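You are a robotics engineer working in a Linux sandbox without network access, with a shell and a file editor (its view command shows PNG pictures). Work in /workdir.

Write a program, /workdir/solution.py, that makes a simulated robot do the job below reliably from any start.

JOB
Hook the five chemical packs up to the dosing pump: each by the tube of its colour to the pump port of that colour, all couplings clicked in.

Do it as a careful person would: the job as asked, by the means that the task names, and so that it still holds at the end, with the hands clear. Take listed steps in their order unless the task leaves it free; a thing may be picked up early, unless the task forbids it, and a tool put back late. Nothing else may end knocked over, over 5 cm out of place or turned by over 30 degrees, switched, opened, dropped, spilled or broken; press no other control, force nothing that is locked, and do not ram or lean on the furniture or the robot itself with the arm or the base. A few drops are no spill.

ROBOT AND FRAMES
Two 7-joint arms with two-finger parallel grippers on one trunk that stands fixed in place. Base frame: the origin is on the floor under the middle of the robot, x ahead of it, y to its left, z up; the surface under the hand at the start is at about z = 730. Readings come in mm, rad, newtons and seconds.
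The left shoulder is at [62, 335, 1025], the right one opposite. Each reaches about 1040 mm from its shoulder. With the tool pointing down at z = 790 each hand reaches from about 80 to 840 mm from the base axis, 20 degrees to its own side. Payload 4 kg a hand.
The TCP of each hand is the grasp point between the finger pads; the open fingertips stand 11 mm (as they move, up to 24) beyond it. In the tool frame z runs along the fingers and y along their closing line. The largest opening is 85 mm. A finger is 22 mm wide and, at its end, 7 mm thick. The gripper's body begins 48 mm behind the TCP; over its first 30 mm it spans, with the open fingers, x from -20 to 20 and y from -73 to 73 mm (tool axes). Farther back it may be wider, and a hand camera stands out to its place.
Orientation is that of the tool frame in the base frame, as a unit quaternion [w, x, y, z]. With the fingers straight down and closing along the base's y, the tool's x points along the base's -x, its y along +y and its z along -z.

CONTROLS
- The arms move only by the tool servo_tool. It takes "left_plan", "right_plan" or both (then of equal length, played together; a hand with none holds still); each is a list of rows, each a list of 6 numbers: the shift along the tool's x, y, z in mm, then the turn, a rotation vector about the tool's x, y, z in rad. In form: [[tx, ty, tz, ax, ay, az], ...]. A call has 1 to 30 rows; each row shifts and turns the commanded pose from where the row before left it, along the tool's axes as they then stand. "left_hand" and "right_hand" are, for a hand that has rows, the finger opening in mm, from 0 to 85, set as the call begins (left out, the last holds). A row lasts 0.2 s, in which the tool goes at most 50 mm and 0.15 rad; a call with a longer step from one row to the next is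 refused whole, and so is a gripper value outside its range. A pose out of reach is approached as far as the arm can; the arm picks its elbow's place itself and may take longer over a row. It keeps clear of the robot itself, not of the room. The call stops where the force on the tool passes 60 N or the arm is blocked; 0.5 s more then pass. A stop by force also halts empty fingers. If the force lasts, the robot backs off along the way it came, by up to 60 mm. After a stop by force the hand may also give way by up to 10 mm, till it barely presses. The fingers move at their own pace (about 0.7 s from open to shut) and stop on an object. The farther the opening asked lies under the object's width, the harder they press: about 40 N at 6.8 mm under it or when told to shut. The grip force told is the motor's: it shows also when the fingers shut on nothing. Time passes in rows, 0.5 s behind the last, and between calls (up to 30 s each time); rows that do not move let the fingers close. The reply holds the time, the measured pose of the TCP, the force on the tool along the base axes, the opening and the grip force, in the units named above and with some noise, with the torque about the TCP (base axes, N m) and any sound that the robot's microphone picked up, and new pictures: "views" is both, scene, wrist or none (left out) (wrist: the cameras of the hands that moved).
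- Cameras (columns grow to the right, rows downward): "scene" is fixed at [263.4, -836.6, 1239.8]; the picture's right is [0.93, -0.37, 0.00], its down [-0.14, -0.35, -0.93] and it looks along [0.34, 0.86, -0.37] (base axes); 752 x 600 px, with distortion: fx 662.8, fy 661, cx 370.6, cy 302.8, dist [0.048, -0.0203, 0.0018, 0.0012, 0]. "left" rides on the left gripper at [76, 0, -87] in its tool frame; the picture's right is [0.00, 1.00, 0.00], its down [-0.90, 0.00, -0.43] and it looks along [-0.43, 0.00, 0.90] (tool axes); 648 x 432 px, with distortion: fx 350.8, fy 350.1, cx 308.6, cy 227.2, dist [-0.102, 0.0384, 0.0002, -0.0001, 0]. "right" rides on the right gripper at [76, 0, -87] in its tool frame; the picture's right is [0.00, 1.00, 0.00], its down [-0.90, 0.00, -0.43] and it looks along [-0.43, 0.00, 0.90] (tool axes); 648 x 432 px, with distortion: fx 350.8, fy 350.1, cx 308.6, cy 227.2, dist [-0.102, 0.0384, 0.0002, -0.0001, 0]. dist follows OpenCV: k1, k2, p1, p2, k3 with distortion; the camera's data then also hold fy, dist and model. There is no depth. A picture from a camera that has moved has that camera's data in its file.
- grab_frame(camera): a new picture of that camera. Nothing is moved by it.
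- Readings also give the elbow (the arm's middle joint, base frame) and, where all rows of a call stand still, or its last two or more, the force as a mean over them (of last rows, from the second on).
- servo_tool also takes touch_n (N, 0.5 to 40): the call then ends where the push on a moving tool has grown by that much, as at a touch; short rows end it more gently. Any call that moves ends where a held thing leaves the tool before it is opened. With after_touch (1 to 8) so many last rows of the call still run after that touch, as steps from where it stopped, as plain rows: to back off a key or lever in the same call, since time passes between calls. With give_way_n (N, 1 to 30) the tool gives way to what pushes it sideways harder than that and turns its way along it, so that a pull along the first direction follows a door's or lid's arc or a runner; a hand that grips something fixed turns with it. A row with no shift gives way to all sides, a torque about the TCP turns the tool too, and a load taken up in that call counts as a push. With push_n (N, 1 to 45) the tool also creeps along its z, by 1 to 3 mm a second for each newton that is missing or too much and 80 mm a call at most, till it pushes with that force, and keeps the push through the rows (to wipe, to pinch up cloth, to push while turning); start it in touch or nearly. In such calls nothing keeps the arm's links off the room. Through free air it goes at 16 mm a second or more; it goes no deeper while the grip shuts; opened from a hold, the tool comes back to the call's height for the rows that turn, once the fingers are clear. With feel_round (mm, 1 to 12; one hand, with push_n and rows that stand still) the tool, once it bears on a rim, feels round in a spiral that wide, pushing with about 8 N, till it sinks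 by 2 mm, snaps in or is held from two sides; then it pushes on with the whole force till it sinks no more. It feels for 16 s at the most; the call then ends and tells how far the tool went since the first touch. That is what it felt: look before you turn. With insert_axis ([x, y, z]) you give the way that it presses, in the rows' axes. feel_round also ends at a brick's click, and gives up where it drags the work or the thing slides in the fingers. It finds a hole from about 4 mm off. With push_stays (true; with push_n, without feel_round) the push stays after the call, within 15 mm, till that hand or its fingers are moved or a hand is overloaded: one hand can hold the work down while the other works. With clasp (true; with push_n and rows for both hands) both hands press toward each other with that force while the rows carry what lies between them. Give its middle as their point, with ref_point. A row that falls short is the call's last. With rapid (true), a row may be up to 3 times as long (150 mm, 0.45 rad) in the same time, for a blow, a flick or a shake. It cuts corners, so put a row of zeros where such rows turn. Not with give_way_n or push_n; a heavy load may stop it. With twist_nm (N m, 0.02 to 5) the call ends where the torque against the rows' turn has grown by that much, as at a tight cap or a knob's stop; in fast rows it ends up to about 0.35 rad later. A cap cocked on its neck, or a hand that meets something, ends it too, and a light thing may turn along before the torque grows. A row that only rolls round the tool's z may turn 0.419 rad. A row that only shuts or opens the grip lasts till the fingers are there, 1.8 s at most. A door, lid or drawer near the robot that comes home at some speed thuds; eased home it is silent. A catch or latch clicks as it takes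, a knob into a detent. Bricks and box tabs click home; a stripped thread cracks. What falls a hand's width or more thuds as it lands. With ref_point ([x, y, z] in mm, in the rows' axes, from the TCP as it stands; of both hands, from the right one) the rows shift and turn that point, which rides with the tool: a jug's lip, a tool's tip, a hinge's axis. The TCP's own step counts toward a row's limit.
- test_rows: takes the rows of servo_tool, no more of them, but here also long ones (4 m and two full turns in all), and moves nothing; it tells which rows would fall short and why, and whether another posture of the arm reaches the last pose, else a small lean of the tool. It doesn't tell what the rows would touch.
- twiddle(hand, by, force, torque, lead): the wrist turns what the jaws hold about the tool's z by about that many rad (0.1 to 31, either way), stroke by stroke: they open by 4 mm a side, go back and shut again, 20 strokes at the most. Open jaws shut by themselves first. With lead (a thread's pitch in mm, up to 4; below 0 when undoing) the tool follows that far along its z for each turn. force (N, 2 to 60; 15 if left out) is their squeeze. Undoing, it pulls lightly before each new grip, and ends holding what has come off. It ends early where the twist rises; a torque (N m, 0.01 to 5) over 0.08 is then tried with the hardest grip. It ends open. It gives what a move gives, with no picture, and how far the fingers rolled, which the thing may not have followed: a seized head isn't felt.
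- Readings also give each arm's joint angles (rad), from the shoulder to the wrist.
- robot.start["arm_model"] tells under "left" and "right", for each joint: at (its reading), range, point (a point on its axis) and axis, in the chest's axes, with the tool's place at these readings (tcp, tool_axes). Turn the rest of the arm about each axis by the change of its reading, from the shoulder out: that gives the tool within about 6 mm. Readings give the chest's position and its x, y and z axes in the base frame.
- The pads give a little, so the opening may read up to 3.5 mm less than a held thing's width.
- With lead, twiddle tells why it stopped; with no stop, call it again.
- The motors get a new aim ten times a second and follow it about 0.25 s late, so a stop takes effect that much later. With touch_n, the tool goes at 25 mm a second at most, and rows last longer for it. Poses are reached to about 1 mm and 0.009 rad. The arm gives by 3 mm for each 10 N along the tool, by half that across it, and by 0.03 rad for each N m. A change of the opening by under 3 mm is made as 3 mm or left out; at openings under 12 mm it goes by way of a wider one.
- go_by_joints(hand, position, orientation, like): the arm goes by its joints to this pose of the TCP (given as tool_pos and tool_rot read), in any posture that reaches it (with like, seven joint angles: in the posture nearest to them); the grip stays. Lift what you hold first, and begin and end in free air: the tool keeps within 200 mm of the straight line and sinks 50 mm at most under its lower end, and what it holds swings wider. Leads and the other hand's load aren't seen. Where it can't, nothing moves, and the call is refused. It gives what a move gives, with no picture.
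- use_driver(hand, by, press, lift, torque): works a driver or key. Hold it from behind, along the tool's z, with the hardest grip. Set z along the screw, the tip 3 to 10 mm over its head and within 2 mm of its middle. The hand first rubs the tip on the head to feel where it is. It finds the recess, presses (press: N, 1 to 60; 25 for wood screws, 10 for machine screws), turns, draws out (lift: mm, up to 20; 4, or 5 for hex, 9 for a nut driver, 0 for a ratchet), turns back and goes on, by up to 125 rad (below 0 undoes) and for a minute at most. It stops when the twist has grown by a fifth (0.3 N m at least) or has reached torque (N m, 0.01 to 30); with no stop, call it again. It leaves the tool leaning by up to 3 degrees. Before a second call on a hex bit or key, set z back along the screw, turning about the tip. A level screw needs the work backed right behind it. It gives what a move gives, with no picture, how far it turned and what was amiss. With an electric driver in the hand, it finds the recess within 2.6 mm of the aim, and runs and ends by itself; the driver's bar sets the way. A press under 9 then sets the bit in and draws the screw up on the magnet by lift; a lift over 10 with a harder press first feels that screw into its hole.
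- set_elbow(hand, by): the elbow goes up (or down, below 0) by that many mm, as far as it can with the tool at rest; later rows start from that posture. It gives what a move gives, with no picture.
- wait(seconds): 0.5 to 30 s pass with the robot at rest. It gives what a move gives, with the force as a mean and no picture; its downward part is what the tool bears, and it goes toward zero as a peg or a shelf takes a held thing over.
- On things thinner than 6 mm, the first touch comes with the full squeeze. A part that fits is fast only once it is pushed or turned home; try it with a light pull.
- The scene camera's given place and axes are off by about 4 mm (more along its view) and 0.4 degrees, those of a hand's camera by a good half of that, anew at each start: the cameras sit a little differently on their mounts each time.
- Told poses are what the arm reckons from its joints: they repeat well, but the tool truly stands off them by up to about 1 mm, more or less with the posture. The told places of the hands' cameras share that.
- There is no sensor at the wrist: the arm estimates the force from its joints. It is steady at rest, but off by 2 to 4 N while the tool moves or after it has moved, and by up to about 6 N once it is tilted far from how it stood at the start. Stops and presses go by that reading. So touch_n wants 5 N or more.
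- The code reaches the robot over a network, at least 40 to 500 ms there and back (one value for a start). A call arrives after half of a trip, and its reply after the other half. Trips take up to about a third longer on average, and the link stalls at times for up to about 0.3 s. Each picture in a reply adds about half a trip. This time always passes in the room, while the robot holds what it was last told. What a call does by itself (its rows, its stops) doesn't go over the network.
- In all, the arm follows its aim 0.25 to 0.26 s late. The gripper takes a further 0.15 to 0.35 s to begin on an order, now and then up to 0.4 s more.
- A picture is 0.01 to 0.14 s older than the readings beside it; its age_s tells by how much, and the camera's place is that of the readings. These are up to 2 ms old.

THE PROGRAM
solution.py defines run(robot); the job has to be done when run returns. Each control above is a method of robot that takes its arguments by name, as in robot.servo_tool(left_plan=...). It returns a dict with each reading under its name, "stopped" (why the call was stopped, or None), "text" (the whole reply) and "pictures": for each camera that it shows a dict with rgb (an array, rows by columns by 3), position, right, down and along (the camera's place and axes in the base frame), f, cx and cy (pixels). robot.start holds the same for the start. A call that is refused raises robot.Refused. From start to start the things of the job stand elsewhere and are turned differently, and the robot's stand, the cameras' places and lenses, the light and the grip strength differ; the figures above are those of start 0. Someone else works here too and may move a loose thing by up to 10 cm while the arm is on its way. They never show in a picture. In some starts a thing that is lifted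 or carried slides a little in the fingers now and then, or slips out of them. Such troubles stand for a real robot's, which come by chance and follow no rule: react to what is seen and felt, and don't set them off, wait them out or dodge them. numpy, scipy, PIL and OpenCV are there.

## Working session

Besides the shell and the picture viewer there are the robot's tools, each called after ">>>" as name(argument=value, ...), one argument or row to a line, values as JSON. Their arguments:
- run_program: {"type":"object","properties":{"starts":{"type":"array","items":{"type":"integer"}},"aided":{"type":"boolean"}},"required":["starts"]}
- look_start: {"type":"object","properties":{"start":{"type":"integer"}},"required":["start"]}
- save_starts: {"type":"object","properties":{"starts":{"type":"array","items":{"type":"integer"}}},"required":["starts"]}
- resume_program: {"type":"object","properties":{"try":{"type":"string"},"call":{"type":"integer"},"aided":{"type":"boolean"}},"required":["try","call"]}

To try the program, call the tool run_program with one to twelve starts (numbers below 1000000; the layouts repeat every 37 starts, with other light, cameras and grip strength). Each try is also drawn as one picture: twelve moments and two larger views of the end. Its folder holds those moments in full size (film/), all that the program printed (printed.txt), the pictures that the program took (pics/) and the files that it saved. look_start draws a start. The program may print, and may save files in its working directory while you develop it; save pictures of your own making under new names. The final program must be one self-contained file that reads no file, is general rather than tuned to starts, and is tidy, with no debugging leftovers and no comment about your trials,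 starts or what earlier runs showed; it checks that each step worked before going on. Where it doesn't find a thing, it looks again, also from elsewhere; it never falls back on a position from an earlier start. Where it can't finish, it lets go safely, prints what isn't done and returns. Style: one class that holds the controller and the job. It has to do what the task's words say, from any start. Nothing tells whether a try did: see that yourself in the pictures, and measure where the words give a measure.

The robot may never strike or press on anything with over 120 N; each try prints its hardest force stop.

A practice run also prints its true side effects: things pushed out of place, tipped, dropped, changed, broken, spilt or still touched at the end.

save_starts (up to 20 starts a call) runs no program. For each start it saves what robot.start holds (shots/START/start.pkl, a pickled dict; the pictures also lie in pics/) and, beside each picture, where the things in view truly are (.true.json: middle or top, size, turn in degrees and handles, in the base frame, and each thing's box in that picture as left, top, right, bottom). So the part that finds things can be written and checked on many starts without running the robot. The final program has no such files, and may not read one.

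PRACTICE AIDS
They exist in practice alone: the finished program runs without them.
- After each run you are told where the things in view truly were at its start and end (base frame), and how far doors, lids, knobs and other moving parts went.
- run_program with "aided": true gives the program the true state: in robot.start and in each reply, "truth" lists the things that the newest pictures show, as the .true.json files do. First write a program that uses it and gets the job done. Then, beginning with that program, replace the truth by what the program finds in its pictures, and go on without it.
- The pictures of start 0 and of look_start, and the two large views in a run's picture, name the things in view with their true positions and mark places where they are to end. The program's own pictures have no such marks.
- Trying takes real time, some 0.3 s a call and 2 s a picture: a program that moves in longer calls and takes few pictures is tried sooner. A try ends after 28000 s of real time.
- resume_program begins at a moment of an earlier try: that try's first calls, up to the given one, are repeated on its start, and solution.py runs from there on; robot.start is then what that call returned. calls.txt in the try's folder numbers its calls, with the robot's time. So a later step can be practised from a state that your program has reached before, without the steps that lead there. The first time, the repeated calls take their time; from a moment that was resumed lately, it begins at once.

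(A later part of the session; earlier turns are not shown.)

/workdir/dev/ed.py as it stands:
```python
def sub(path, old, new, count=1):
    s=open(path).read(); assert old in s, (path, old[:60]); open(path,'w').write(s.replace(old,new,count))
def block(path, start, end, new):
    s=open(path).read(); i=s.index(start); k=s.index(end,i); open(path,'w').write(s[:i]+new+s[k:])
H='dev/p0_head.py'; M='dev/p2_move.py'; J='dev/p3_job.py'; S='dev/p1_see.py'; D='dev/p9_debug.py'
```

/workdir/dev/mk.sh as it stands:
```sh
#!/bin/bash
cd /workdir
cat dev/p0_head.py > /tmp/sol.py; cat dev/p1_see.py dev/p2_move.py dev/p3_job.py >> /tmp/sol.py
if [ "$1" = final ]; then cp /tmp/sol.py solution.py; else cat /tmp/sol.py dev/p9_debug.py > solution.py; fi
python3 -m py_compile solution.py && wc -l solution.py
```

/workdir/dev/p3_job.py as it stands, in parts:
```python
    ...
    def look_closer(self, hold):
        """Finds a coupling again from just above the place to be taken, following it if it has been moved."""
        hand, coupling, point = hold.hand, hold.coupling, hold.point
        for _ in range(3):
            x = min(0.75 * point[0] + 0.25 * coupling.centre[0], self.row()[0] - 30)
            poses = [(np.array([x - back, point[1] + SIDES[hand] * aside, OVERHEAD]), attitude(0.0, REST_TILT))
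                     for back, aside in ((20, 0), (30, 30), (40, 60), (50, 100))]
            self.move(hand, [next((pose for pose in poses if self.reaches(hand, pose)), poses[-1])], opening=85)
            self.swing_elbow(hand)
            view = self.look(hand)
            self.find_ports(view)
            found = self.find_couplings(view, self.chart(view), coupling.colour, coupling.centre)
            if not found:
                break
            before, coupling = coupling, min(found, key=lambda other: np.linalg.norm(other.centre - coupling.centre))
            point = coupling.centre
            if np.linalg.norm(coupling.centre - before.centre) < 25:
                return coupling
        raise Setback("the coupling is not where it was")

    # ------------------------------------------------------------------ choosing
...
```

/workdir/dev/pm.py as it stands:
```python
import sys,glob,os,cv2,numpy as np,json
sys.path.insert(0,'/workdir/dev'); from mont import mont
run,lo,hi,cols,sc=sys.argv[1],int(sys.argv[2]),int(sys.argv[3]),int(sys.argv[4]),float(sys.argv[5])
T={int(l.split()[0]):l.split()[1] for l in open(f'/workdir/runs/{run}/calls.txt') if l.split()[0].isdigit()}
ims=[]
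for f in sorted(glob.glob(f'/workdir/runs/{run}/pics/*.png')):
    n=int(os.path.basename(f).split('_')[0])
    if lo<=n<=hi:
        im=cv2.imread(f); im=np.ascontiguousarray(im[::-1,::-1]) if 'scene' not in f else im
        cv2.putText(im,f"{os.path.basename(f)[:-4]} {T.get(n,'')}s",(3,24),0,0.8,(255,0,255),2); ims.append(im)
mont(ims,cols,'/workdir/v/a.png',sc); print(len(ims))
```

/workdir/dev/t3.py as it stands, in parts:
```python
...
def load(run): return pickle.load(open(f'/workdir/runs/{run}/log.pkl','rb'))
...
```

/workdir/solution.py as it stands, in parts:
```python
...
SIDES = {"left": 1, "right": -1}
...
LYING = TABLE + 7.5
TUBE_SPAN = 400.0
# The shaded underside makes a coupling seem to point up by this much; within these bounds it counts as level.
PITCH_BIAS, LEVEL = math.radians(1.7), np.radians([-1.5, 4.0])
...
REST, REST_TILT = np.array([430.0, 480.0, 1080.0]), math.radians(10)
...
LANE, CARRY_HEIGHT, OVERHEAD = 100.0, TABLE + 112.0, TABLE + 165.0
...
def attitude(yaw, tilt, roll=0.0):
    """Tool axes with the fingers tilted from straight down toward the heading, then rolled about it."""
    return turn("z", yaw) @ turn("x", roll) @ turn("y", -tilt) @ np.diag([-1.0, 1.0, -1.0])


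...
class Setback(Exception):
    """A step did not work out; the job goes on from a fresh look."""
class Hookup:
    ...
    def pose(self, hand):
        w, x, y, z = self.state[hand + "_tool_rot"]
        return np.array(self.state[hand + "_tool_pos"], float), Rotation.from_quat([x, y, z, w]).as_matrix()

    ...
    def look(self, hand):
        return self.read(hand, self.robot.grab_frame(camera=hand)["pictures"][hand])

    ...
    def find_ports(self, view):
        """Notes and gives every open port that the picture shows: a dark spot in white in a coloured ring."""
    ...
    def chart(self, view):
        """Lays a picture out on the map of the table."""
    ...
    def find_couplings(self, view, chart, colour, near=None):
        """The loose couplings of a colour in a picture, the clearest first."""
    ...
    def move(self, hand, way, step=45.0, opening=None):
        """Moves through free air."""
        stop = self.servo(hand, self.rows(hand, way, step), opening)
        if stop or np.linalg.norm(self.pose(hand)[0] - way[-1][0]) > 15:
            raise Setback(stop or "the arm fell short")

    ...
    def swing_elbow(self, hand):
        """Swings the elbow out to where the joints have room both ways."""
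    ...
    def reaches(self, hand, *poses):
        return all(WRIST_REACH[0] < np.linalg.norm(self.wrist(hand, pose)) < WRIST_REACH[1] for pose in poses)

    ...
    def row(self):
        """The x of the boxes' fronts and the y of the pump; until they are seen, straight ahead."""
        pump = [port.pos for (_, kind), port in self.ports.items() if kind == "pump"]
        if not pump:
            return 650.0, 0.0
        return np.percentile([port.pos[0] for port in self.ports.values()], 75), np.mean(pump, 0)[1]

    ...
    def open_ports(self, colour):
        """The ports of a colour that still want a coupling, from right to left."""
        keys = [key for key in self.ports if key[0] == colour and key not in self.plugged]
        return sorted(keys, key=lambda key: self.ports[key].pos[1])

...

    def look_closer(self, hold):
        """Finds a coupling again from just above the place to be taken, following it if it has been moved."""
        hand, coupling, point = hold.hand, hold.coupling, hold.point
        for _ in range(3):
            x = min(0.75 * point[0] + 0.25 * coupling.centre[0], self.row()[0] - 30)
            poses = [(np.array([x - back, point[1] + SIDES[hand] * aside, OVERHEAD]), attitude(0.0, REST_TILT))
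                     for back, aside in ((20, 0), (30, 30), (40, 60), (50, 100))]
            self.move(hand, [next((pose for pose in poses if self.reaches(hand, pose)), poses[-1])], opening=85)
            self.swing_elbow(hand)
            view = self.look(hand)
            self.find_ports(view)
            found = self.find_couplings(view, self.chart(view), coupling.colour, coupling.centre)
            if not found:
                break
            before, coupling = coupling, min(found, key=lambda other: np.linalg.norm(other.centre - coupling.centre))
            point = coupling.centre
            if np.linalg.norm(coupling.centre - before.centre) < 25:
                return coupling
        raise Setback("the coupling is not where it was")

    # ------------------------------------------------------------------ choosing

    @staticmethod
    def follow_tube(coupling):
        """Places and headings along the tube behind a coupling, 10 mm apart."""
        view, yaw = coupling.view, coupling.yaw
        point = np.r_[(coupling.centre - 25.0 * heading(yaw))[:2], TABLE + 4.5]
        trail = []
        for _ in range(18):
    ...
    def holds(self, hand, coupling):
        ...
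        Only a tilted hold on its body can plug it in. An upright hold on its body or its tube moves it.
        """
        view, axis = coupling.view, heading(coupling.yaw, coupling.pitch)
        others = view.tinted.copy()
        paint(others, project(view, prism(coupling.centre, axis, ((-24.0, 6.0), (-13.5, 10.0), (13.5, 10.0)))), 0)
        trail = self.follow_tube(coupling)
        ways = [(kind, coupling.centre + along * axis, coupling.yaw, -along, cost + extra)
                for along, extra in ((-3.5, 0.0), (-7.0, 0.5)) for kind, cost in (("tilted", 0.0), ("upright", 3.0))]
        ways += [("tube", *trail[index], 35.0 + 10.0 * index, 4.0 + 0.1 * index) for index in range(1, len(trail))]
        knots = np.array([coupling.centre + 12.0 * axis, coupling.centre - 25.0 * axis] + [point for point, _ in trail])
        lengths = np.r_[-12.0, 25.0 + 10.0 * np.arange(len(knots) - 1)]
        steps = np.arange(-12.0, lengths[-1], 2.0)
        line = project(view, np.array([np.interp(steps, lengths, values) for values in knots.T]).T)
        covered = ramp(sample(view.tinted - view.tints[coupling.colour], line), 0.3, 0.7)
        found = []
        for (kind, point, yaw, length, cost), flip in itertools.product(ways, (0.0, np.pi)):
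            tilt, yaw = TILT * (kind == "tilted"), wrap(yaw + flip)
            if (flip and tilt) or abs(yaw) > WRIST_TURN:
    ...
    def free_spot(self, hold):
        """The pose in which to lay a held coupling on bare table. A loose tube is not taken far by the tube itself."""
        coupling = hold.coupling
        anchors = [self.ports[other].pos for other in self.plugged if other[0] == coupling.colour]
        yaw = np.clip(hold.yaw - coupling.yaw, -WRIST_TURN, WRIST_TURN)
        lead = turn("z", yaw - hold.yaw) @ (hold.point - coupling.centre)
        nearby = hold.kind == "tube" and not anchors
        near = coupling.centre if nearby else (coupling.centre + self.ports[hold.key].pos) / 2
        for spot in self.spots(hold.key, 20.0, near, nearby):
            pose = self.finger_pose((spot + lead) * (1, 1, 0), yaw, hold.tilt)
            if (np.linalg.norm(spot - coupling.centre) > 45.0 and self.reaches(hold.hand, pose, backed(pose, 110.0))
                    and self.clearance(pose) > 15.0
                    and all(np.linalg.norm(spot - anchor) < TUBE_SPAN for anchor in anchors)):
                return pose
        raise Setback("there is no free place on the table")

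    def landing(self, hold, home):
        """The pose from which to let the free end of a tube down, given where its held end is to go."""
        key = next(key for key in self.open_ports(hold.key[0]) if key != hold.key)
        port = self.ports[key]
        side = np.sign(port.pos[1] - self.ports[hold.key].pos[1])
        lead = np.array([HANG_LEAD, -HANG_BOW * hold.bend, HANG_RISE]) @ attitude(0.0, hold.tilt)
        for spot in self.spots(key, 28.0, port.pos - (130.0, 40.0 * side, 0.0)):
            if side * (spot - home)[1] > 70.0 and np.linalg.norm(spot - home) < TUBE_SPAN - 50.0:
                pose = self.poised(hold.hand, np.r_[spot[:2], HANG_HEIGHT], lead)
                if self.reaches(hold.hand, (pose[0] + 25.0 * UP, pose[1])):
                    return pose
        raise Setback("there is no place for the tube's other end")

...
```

View /workdir/v/b.png

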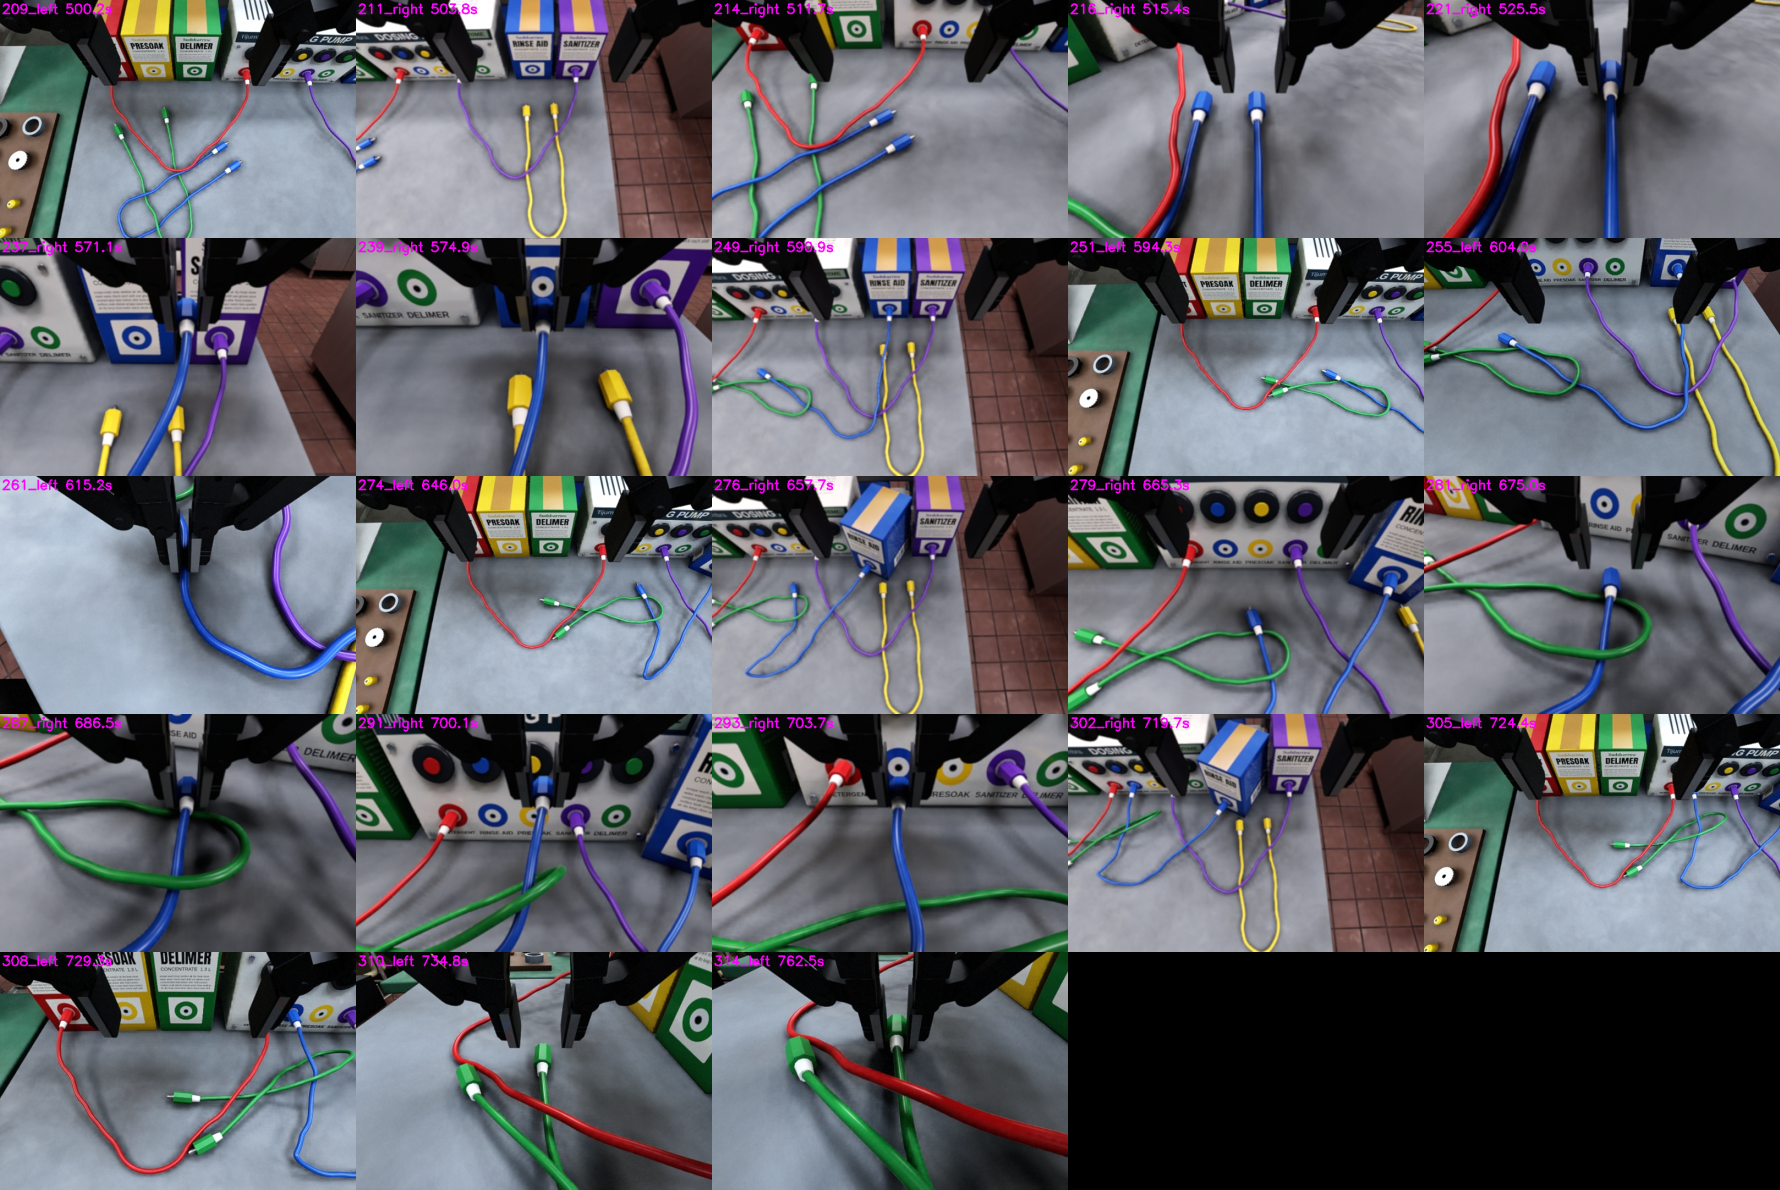

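View /workdir/v/a.png

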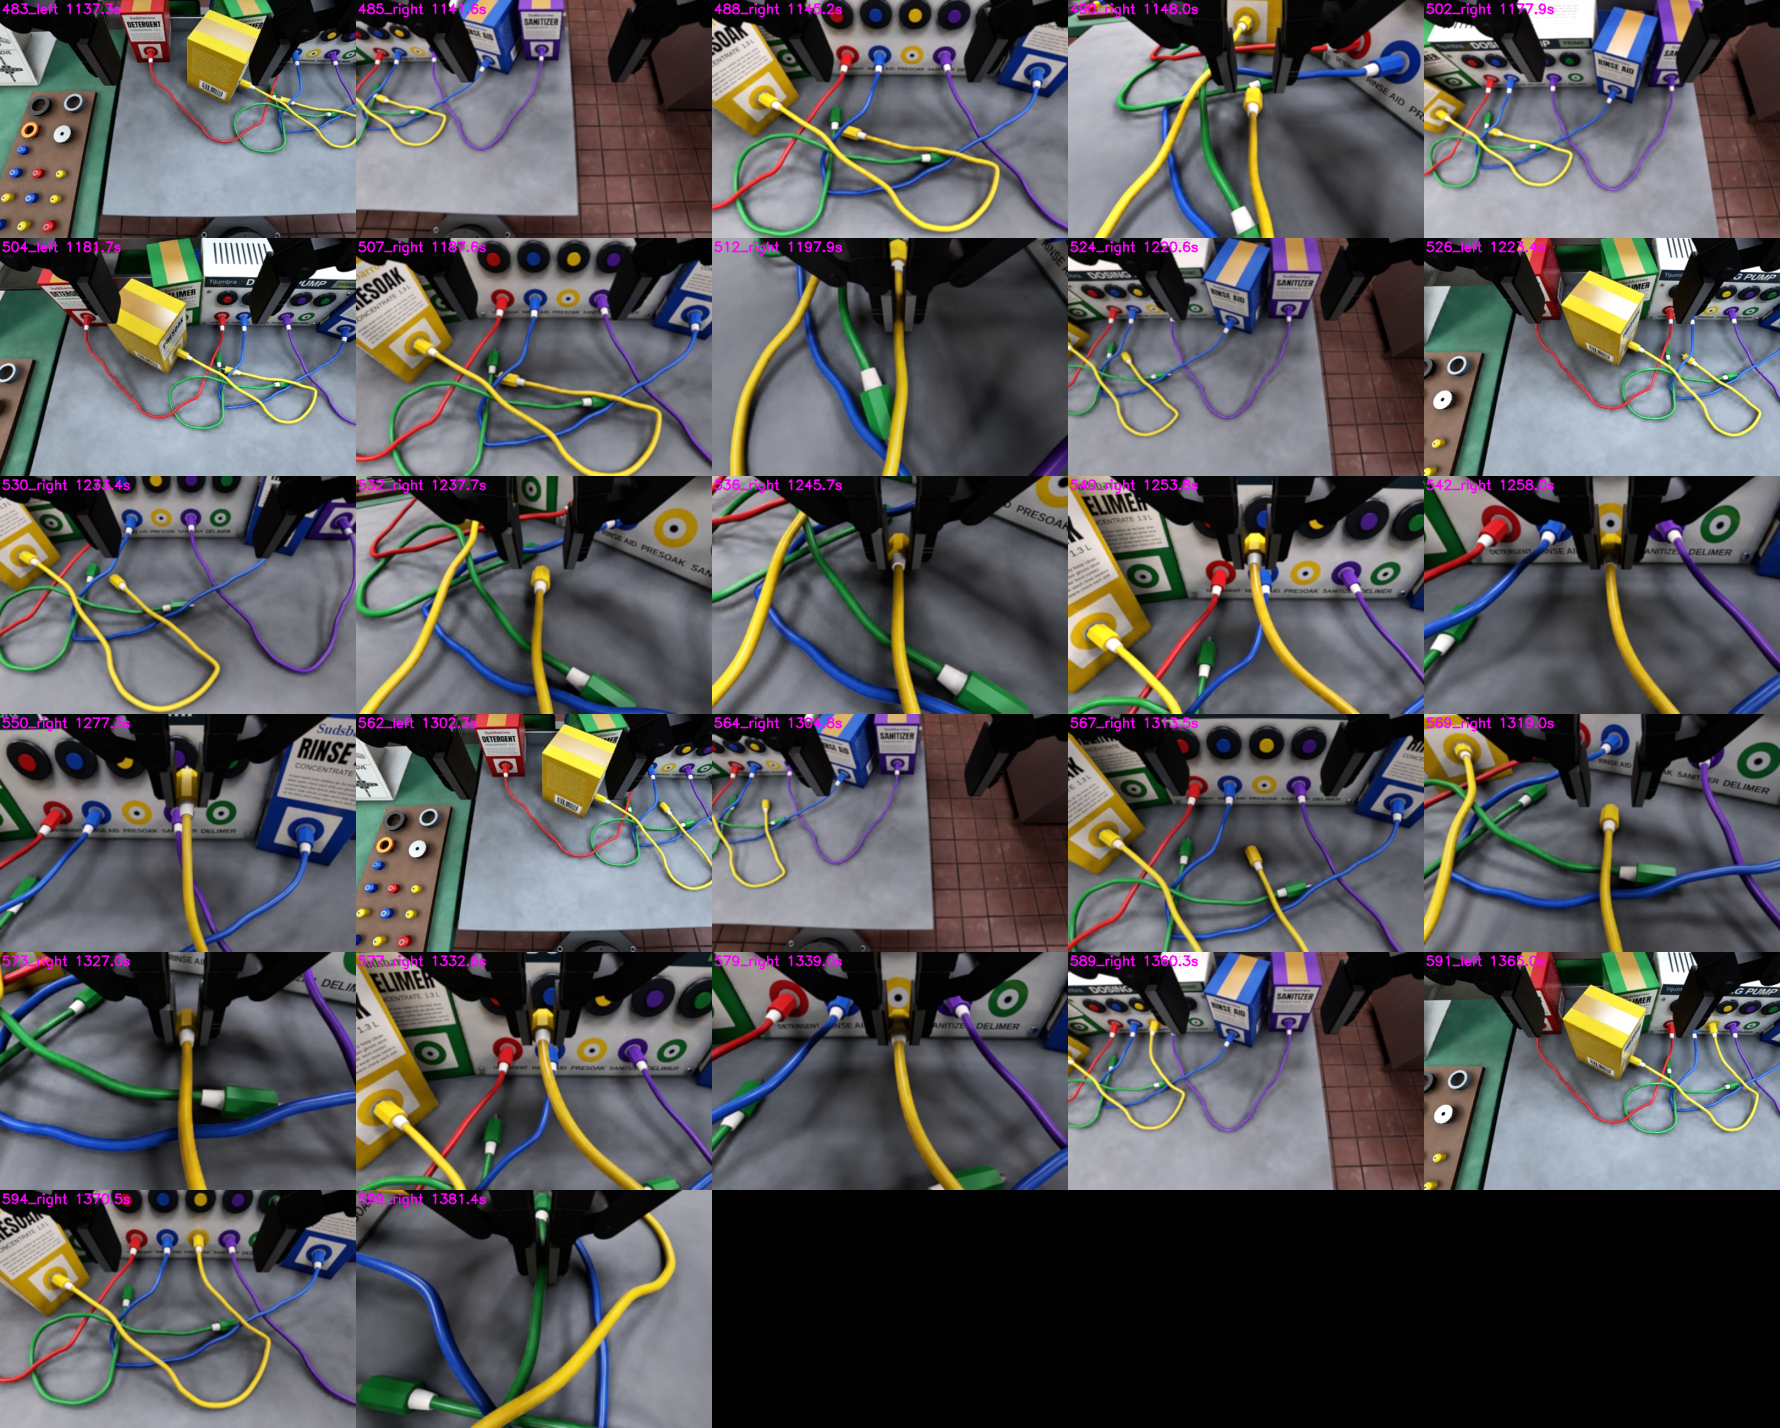

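```bash
cd /workdir && python3 dev/pm.py 027_start1035 600 690 5 0.6
```

```text
15
```

View /workdir/v/a.png

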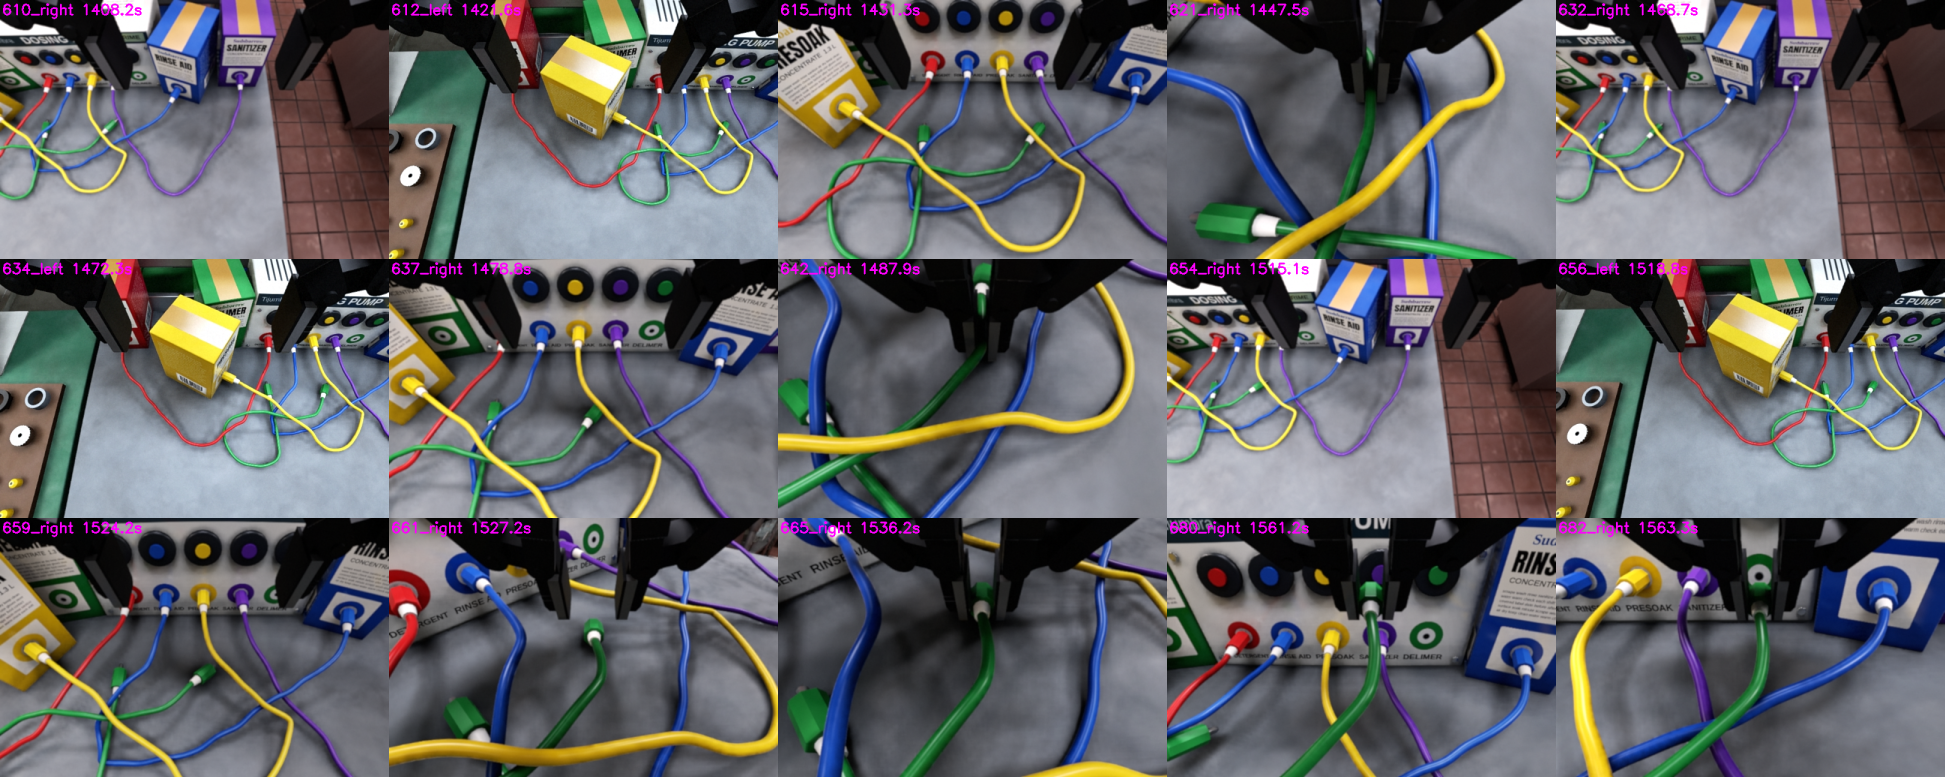

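```bash
cd /workdir && python3 dev/pm.py 027_start1035 691 730 4 0.7; sed -n '655,724p' runs/027_start1035/calls.txt | awk '{printf "%s:%s:%s ", $1,$2,substr($4,1,2)}'
```

```text
13
655:1515.4:gr 656:1518.8:se 657:1520.8:se 658:1521.3:gr 659:1524.2:se 660:1524.5:gr 661:1527.2:se 662:1529.0:se 663:1529.2:gr 664:1533.3:se 665:1536.2:se 666:1536.5:gr 667:1539.4:se 668:1539.8:gr 669:1543.4:se 670:1545.3:se 671:1546.6:se 672:1547.0:gr 673:1550.2:se 674:1552.9:se 675:1553.2:gr 676:1555.8:se 677:1556.1:gr 678:1559.1:se 679:1560.9:se 680:1561.2:gr 681:1563.0:se 682:1563.3:gr 683:1566.7:se 684:1568.1:se 685:1568.5:gr 686:1570.6:se 687:1570.9:gr 688:1573.8:se 689:1576.0:se 690:1576.3:gr 691:1580.0:se 692:1583.1:se 693:1583.4:gr 694:1585.8:se 695:1586.1:gr 696:1589.6:se 697:1592.0:se 698:1592.6:gr 699:1595.9:se 700:1598.1:se 701:1598.4:gr 702:1601.4:se 703:1601.7:gr 704:1604.8:se 705:1606.7:se 706:1608.2:se 707:1608.5:gr 708:1611.8:se 709:1613.6:se 710:1614.0:gr 711:1616.7:se 712:1616.9:gr 713:1620.6:se 714:1622.5:se 715:1622.8:gr 716:1626.1:se 717:1628.2:se 718:1628.6:gr 719:1631.5:se 720:1631.8:gr 721:1635.4:se 722:1637.7:se 723:1638.0:gr 724:1642.3:se 
```

View /workdir/v/a.png

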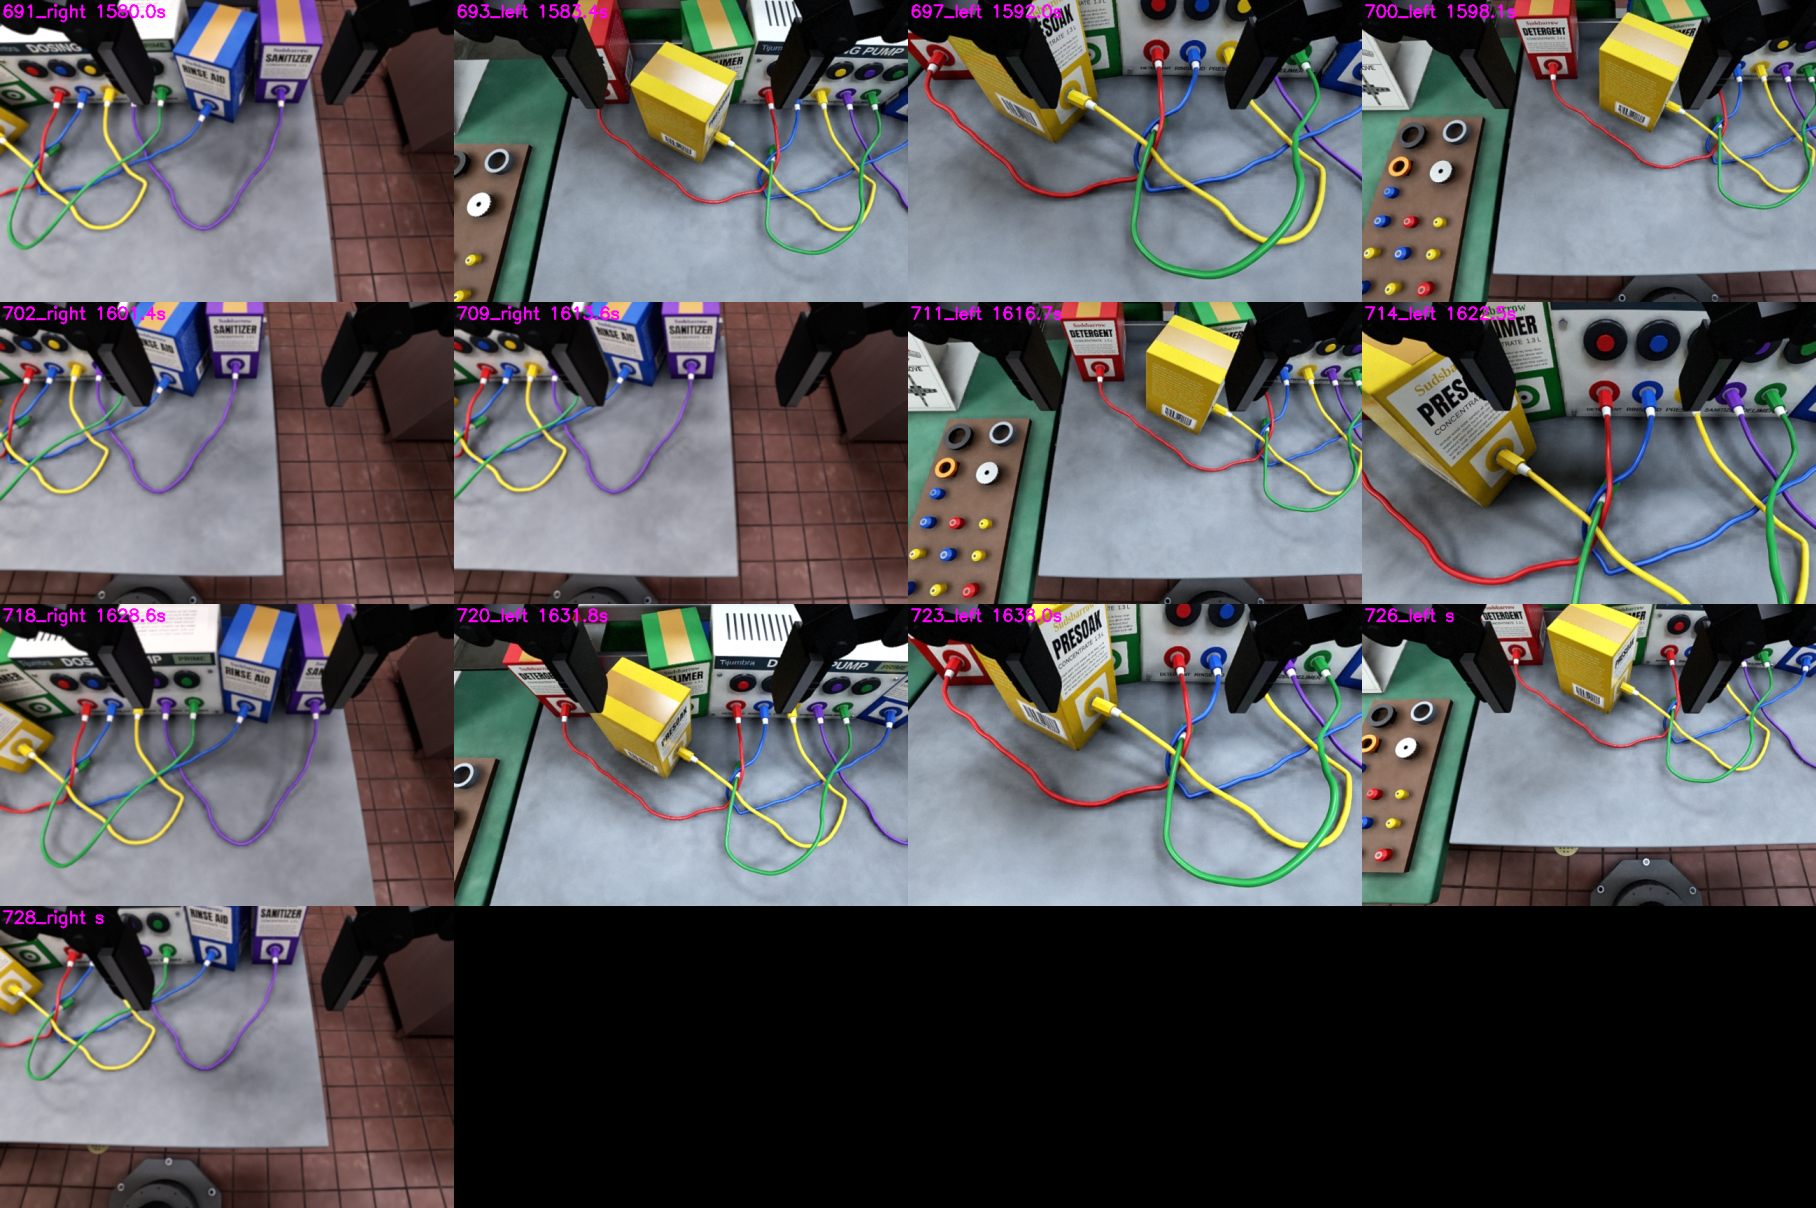

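```bash
cd /workdir && cat > /tmp/th.py <<'E'
import sys,glob; sys.path.insert(0,'/workdir/dev')
import pickle,numpy as np
for d in sorted(glob.glob('runs/02[46]_start*')+glob.glob('runs/019_start*')):
    try: L=pickle.load(open(d+'/log.pkl','rb')); js=pickle.load(open(d+'/js.pkl','rb'))
    except Exception as e: continue
    for i,e in enumerate(L):
        h=e['hold']
        if e['tag']=='crowded' and h and h['kind']=='tube' and L[i-1]['tag']!='crowded':
            anc=[e['ports'][k].pos for k in e['plugged'] if k[0]==h['key'][0]]
            t0=e['st']['time_s']; nxt=next((x for x in L[i+1:] if x['tag']!='crowded'),None)
            if not nxt: continue
            t1=nxt['st']['time_s']
            P=np.array([j[3] for j in js if t0<j[0]<t1 and j[1]==h['hand']])
            k=np.nonzero(P[:,2]<765)[0]; P=P[:k[-1]+1] if len(k) else P
            s=f"{d[5:]} p{i} len {h['length']:.0f} moved {np.linalg.norm(P[-1,:2]-h['point'][:2]):.0f}"
            if anc:
                root=anc[0]-(50,0,0); D=np.linalg.norm(P-root,axis=1)
                s+=f" ANCH start {np.linalg.norm(h['point']-root):.0f} max {D.max():.0f} end {D[-1]:.0f} sum {D.max()+h['length']:.0f}"
            print(s)
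E
python3 /tmp/th.py
```

```text
019_start1 p23 len 55 moved 86 ANCH start 171 max 245 end 245 sum 300
019_start10 p69 len 45 moved 145
019_start11 p77 len 75 moved 190
019_start11 p88 len 45 moved 100 ANCH start 252 max 236 end 236 sum 281
019_start11 p92 len 95 moved 20 ANCH start 227 max 216 end 216 sum 311
019_start12 p64 len 65 moved 106 ANCH start 242 max 278 end 278 sum 343
019_start12 p75 len 125 moved 503
019_start13 p34 len 75 moved 22 ANCH start 190 max 181 end 181 sum 256
019_start13 p109 len 65 moved 38 ANCH start 275 max 239 end 238 sum 304
019_start14 p20 len 45 moved 33 ANCH start 233 max 197 end 197 sum 242
019_start8 p41 len 45 moved 94
019_start9 p66 len 185 moved 641
024_start12 p55 len 85 moved 134
024_start12 p88 len 65 moved 30 ANCH start 303 max 299 end 271 sum 364
024_start15 p76 len 115 moved 132 ANCH start 167 max 272 end 264 sum 387
024_start16 p69 len 65 moved 171
024_start16 p73 len 145 moved 29
024_start16 p77 len 95 moved 91
024_start16 p81 len 45 moved 45
024_start16 p92 len 65 moved 69 ANCH start 216 max 227 end 219 sum 292
024_start17 p123 len 45 moved 53
024_start18 p66 len 165 moved 44
024_start18 p70 len 155 moved 148
024_start20 p92 len 155 moved 173
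024_start22 p20 len 115 moved 144 ANCH start 228 max 359 end 353 sum 474
024_start23 p34 len 155 moved 13 ANCH start 184 max 189 end 188 sum 344
024_start23 p86 len 145 moved 168 ANCH start 163 max 292 end 285 sum 437
026_start24 p62 len 45 moved 62 ANCH start 272 max 315 end 309 sum 360
026_start25 p34 len 75 moved 57 ANCH start 128 max 155 end 126 sum 230
026_start26 p34 len 45 moved 168 ANCH start 190 max 253 end 244 sum 298
026_start26 p66 len 65 moved 116 ANCH start 160 max 247 end 239 sum 312
026_start26 p77 len 65 moved 191
026_start27 p27 len 45 moved 56
026_start27 p60 len 185 moved 181 ANCH start 212 max 343 end 335 sum 528
026_start27 p80 len 95 moved 62 ANCH start 305 max 369 end 364 sum 464
026_start27 p84 len 65 moved 25 ANCH start 313 max 343 end 336 sum 408
026_start27 p88 len 65 moved 35 ANCH start 316 max 350 end 343 sum 415
026_start27 p92 len 65 moved 25 ANCH start 318 max 345 end 338 sum 410
026_start27 p96 len 65 moved 36 ANCH start 316 max 353 end 345 sum 418
026_start27 p118 len 115 moved 193
026_start27 p122 len 145 moved 53
026_start28 p55 len 45 moved 89
026_start29 p71 len 115 moved 77
026_start30 p123 len 155 moved 58
026_start30 p127 len 125 moved 15
026_start30 p131 len 165 moved 104
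026_start30 p135 len 125 moved 50
026_start30 p142 len 75 moved 42
026_start31 p72 len 55 moved 134
026_start31 p89 len 85 moved 36 ANCH start 161 max 164 end 164 sum 249
026_start33 p41 len 45 moved 62
026_start34 p69 len 185 moved 92
026_start35 p41 len 45 moved 69
```

```bash
cd /workdir && python3 - <<'E'
import sys; sys.path.insert(0,'dev')
from ed import *
sub(H,'''TUBE_SPAN = 400.0
''','''# A plugged tube bends from this far before its port, and from there spans this much without pulling at the box.
TUBE_ROOT, TUBE_SPAN = 50.0, 430.0
''')
sub(J,'''        """The pose in which to lay a held coupling on bare table. A loose tube is not taken far by the tube itself."""
        coupling = hold.coupling
        anchors = [self.ports[other].pos for other in self.plugged if other[0] == coupling.colour]
''','''        """The pose in which to lay a held coupling on bare table. A loose tube is not taken far by the tube itself."""
        coupling = hold.coupling
        anchors = [self.ports[key].pos - (TUBE_ROOT, 0.0, 0.0) for key in self.plugged if key[0] == coupling.colour]
''')
sub(J,'all(np.linalg.norm(spot - anchor) < TUBE_SPAN for anchor in anchors)','all(np.linalg.norm(pose[0] - anchor) + hold.length < TUBE_SPAN for anchor in anchors)')
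sub(J,'TUBE_SPAN - 50.0','TUBE_SPAN - 80.0')
sub(J,'''        ways += [("tube", *trail[index], 35.0 + 10.0 * index, 4.0 + 0.1 * index) for index in range(1, len(trail))]
''','''        usable = trail if len(self.open_ports(coupling.colour)) > 1 else trail[:12]
        ways += [("tube", *usable[index], 35.0 + 10.0 * index, 4.0 + 0.1 * index) for index in range(1, len(usable))]
''')
block(J,'    def look_closer(self, hold):','    # ------------------------------------------------------------------ choosing','''    def look_closer(self, hold):
        """Finds a coupling again from just above the place to be taken, or beside it. Follows it if it has moved."""
        hand, coupling, point = hold.hand, hold.coupling, hold.point
        for shift in (0.0, 0.0, 70.0, -70.0):
            x = min(0.75 * point[0] + 0.25 * coupling.centre[0], self.row()[0] - 30)
            poses = [(np.array([x - back, point[1] + shift + SIDES[hand] * aside, OVERHEAD]), attitude(0.0, REST_TILT))
                     for back, aside in ((20, 0), (30, 30), (40, 60), (50, 100))]
            self.move(hand, [next((pose for pose in poses if self.reaches(hand, pose)), poses[-1])], opening=85)
            self.swing_elbow(hand)
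            view = self.look(hand)
            self.find_ports(view)
            found = self.find_couplings(view, self.chart(view), coupling.colour, coupling.centre)
            if found:
                before = coupling.centre
                coupling = min(found, key=lambda other: np.linalg.norm(other.centre - before))
                point = coupling.centre
                if np.linalg.norm(coupling.centre - before) < 25:
                    return coupling
        raise Setback("the coupling is not where it was")

''')
E
dev/mk.sh; awk 'length>120{print NR": "$0}' solution.py | head -3 | cut -c1-100; sed -n '/def look_closer/,/choosing/p' solution.py | tail -8
```

```text
1350 solution.py
1283:         s.log.append(dict(cam=hand,tag=inspect.stack()[1].function,pic={**{k:v for k,v in p.it
1284:             st={k:v for k,v in s.state.items() if k not in('pictures','truth','text')},truth=o
1286:             hold={k:(v if k!='coupling' else {a:b for a,b in vars(v).items() if a!='view'}) fo
                before = coupling.centre
                coupling = min(found, key=lambda other: np.linalg.norm(other.centre - before))
                point = coupling.centre
                if np.linalg.norm(coupling.centre - before) < 25:
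                    return coupling
        raise Setback("the coupling is not where it was")

    # ------------------------------------------------------------------ choosing
```

```bash
cd /workdir && python3 - <<'E'
import sys; sys.path.insert(0,'dev')
from ed import *
sub(J,'''        hand, coupling, point = hold.hand, hold.coupling, hold.point
        for shift in (0.0, 0.0, 70.0, -70.0):
''','''        hand, coupling, point, shift = hold.hand, hold.coupling, hold.point, 0.0
        for _ in range(4):
''')
sub(J,'''            if found:
                before = coupling.centre
                coupling = min(found, key=lambda other: np.linalg.norm(other.centre - before))
                point = coupling.centre
                if np.linalg.norm(coupling.centre - before) < 25:
                    return coupling
''','''            if not found:
                shift = -shift or 70.0
                continue
            before, coupling = coupling, min(found, key=lambda other: np.linalg.norm(other.centre - coupling.centre))
            point = coupling.centre
            if np.linalg.norm(coupling.centre - before.centre) < 25:
                return coupling
''')
E
dev/mk.sh
```

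```text
1351 solution.py
```

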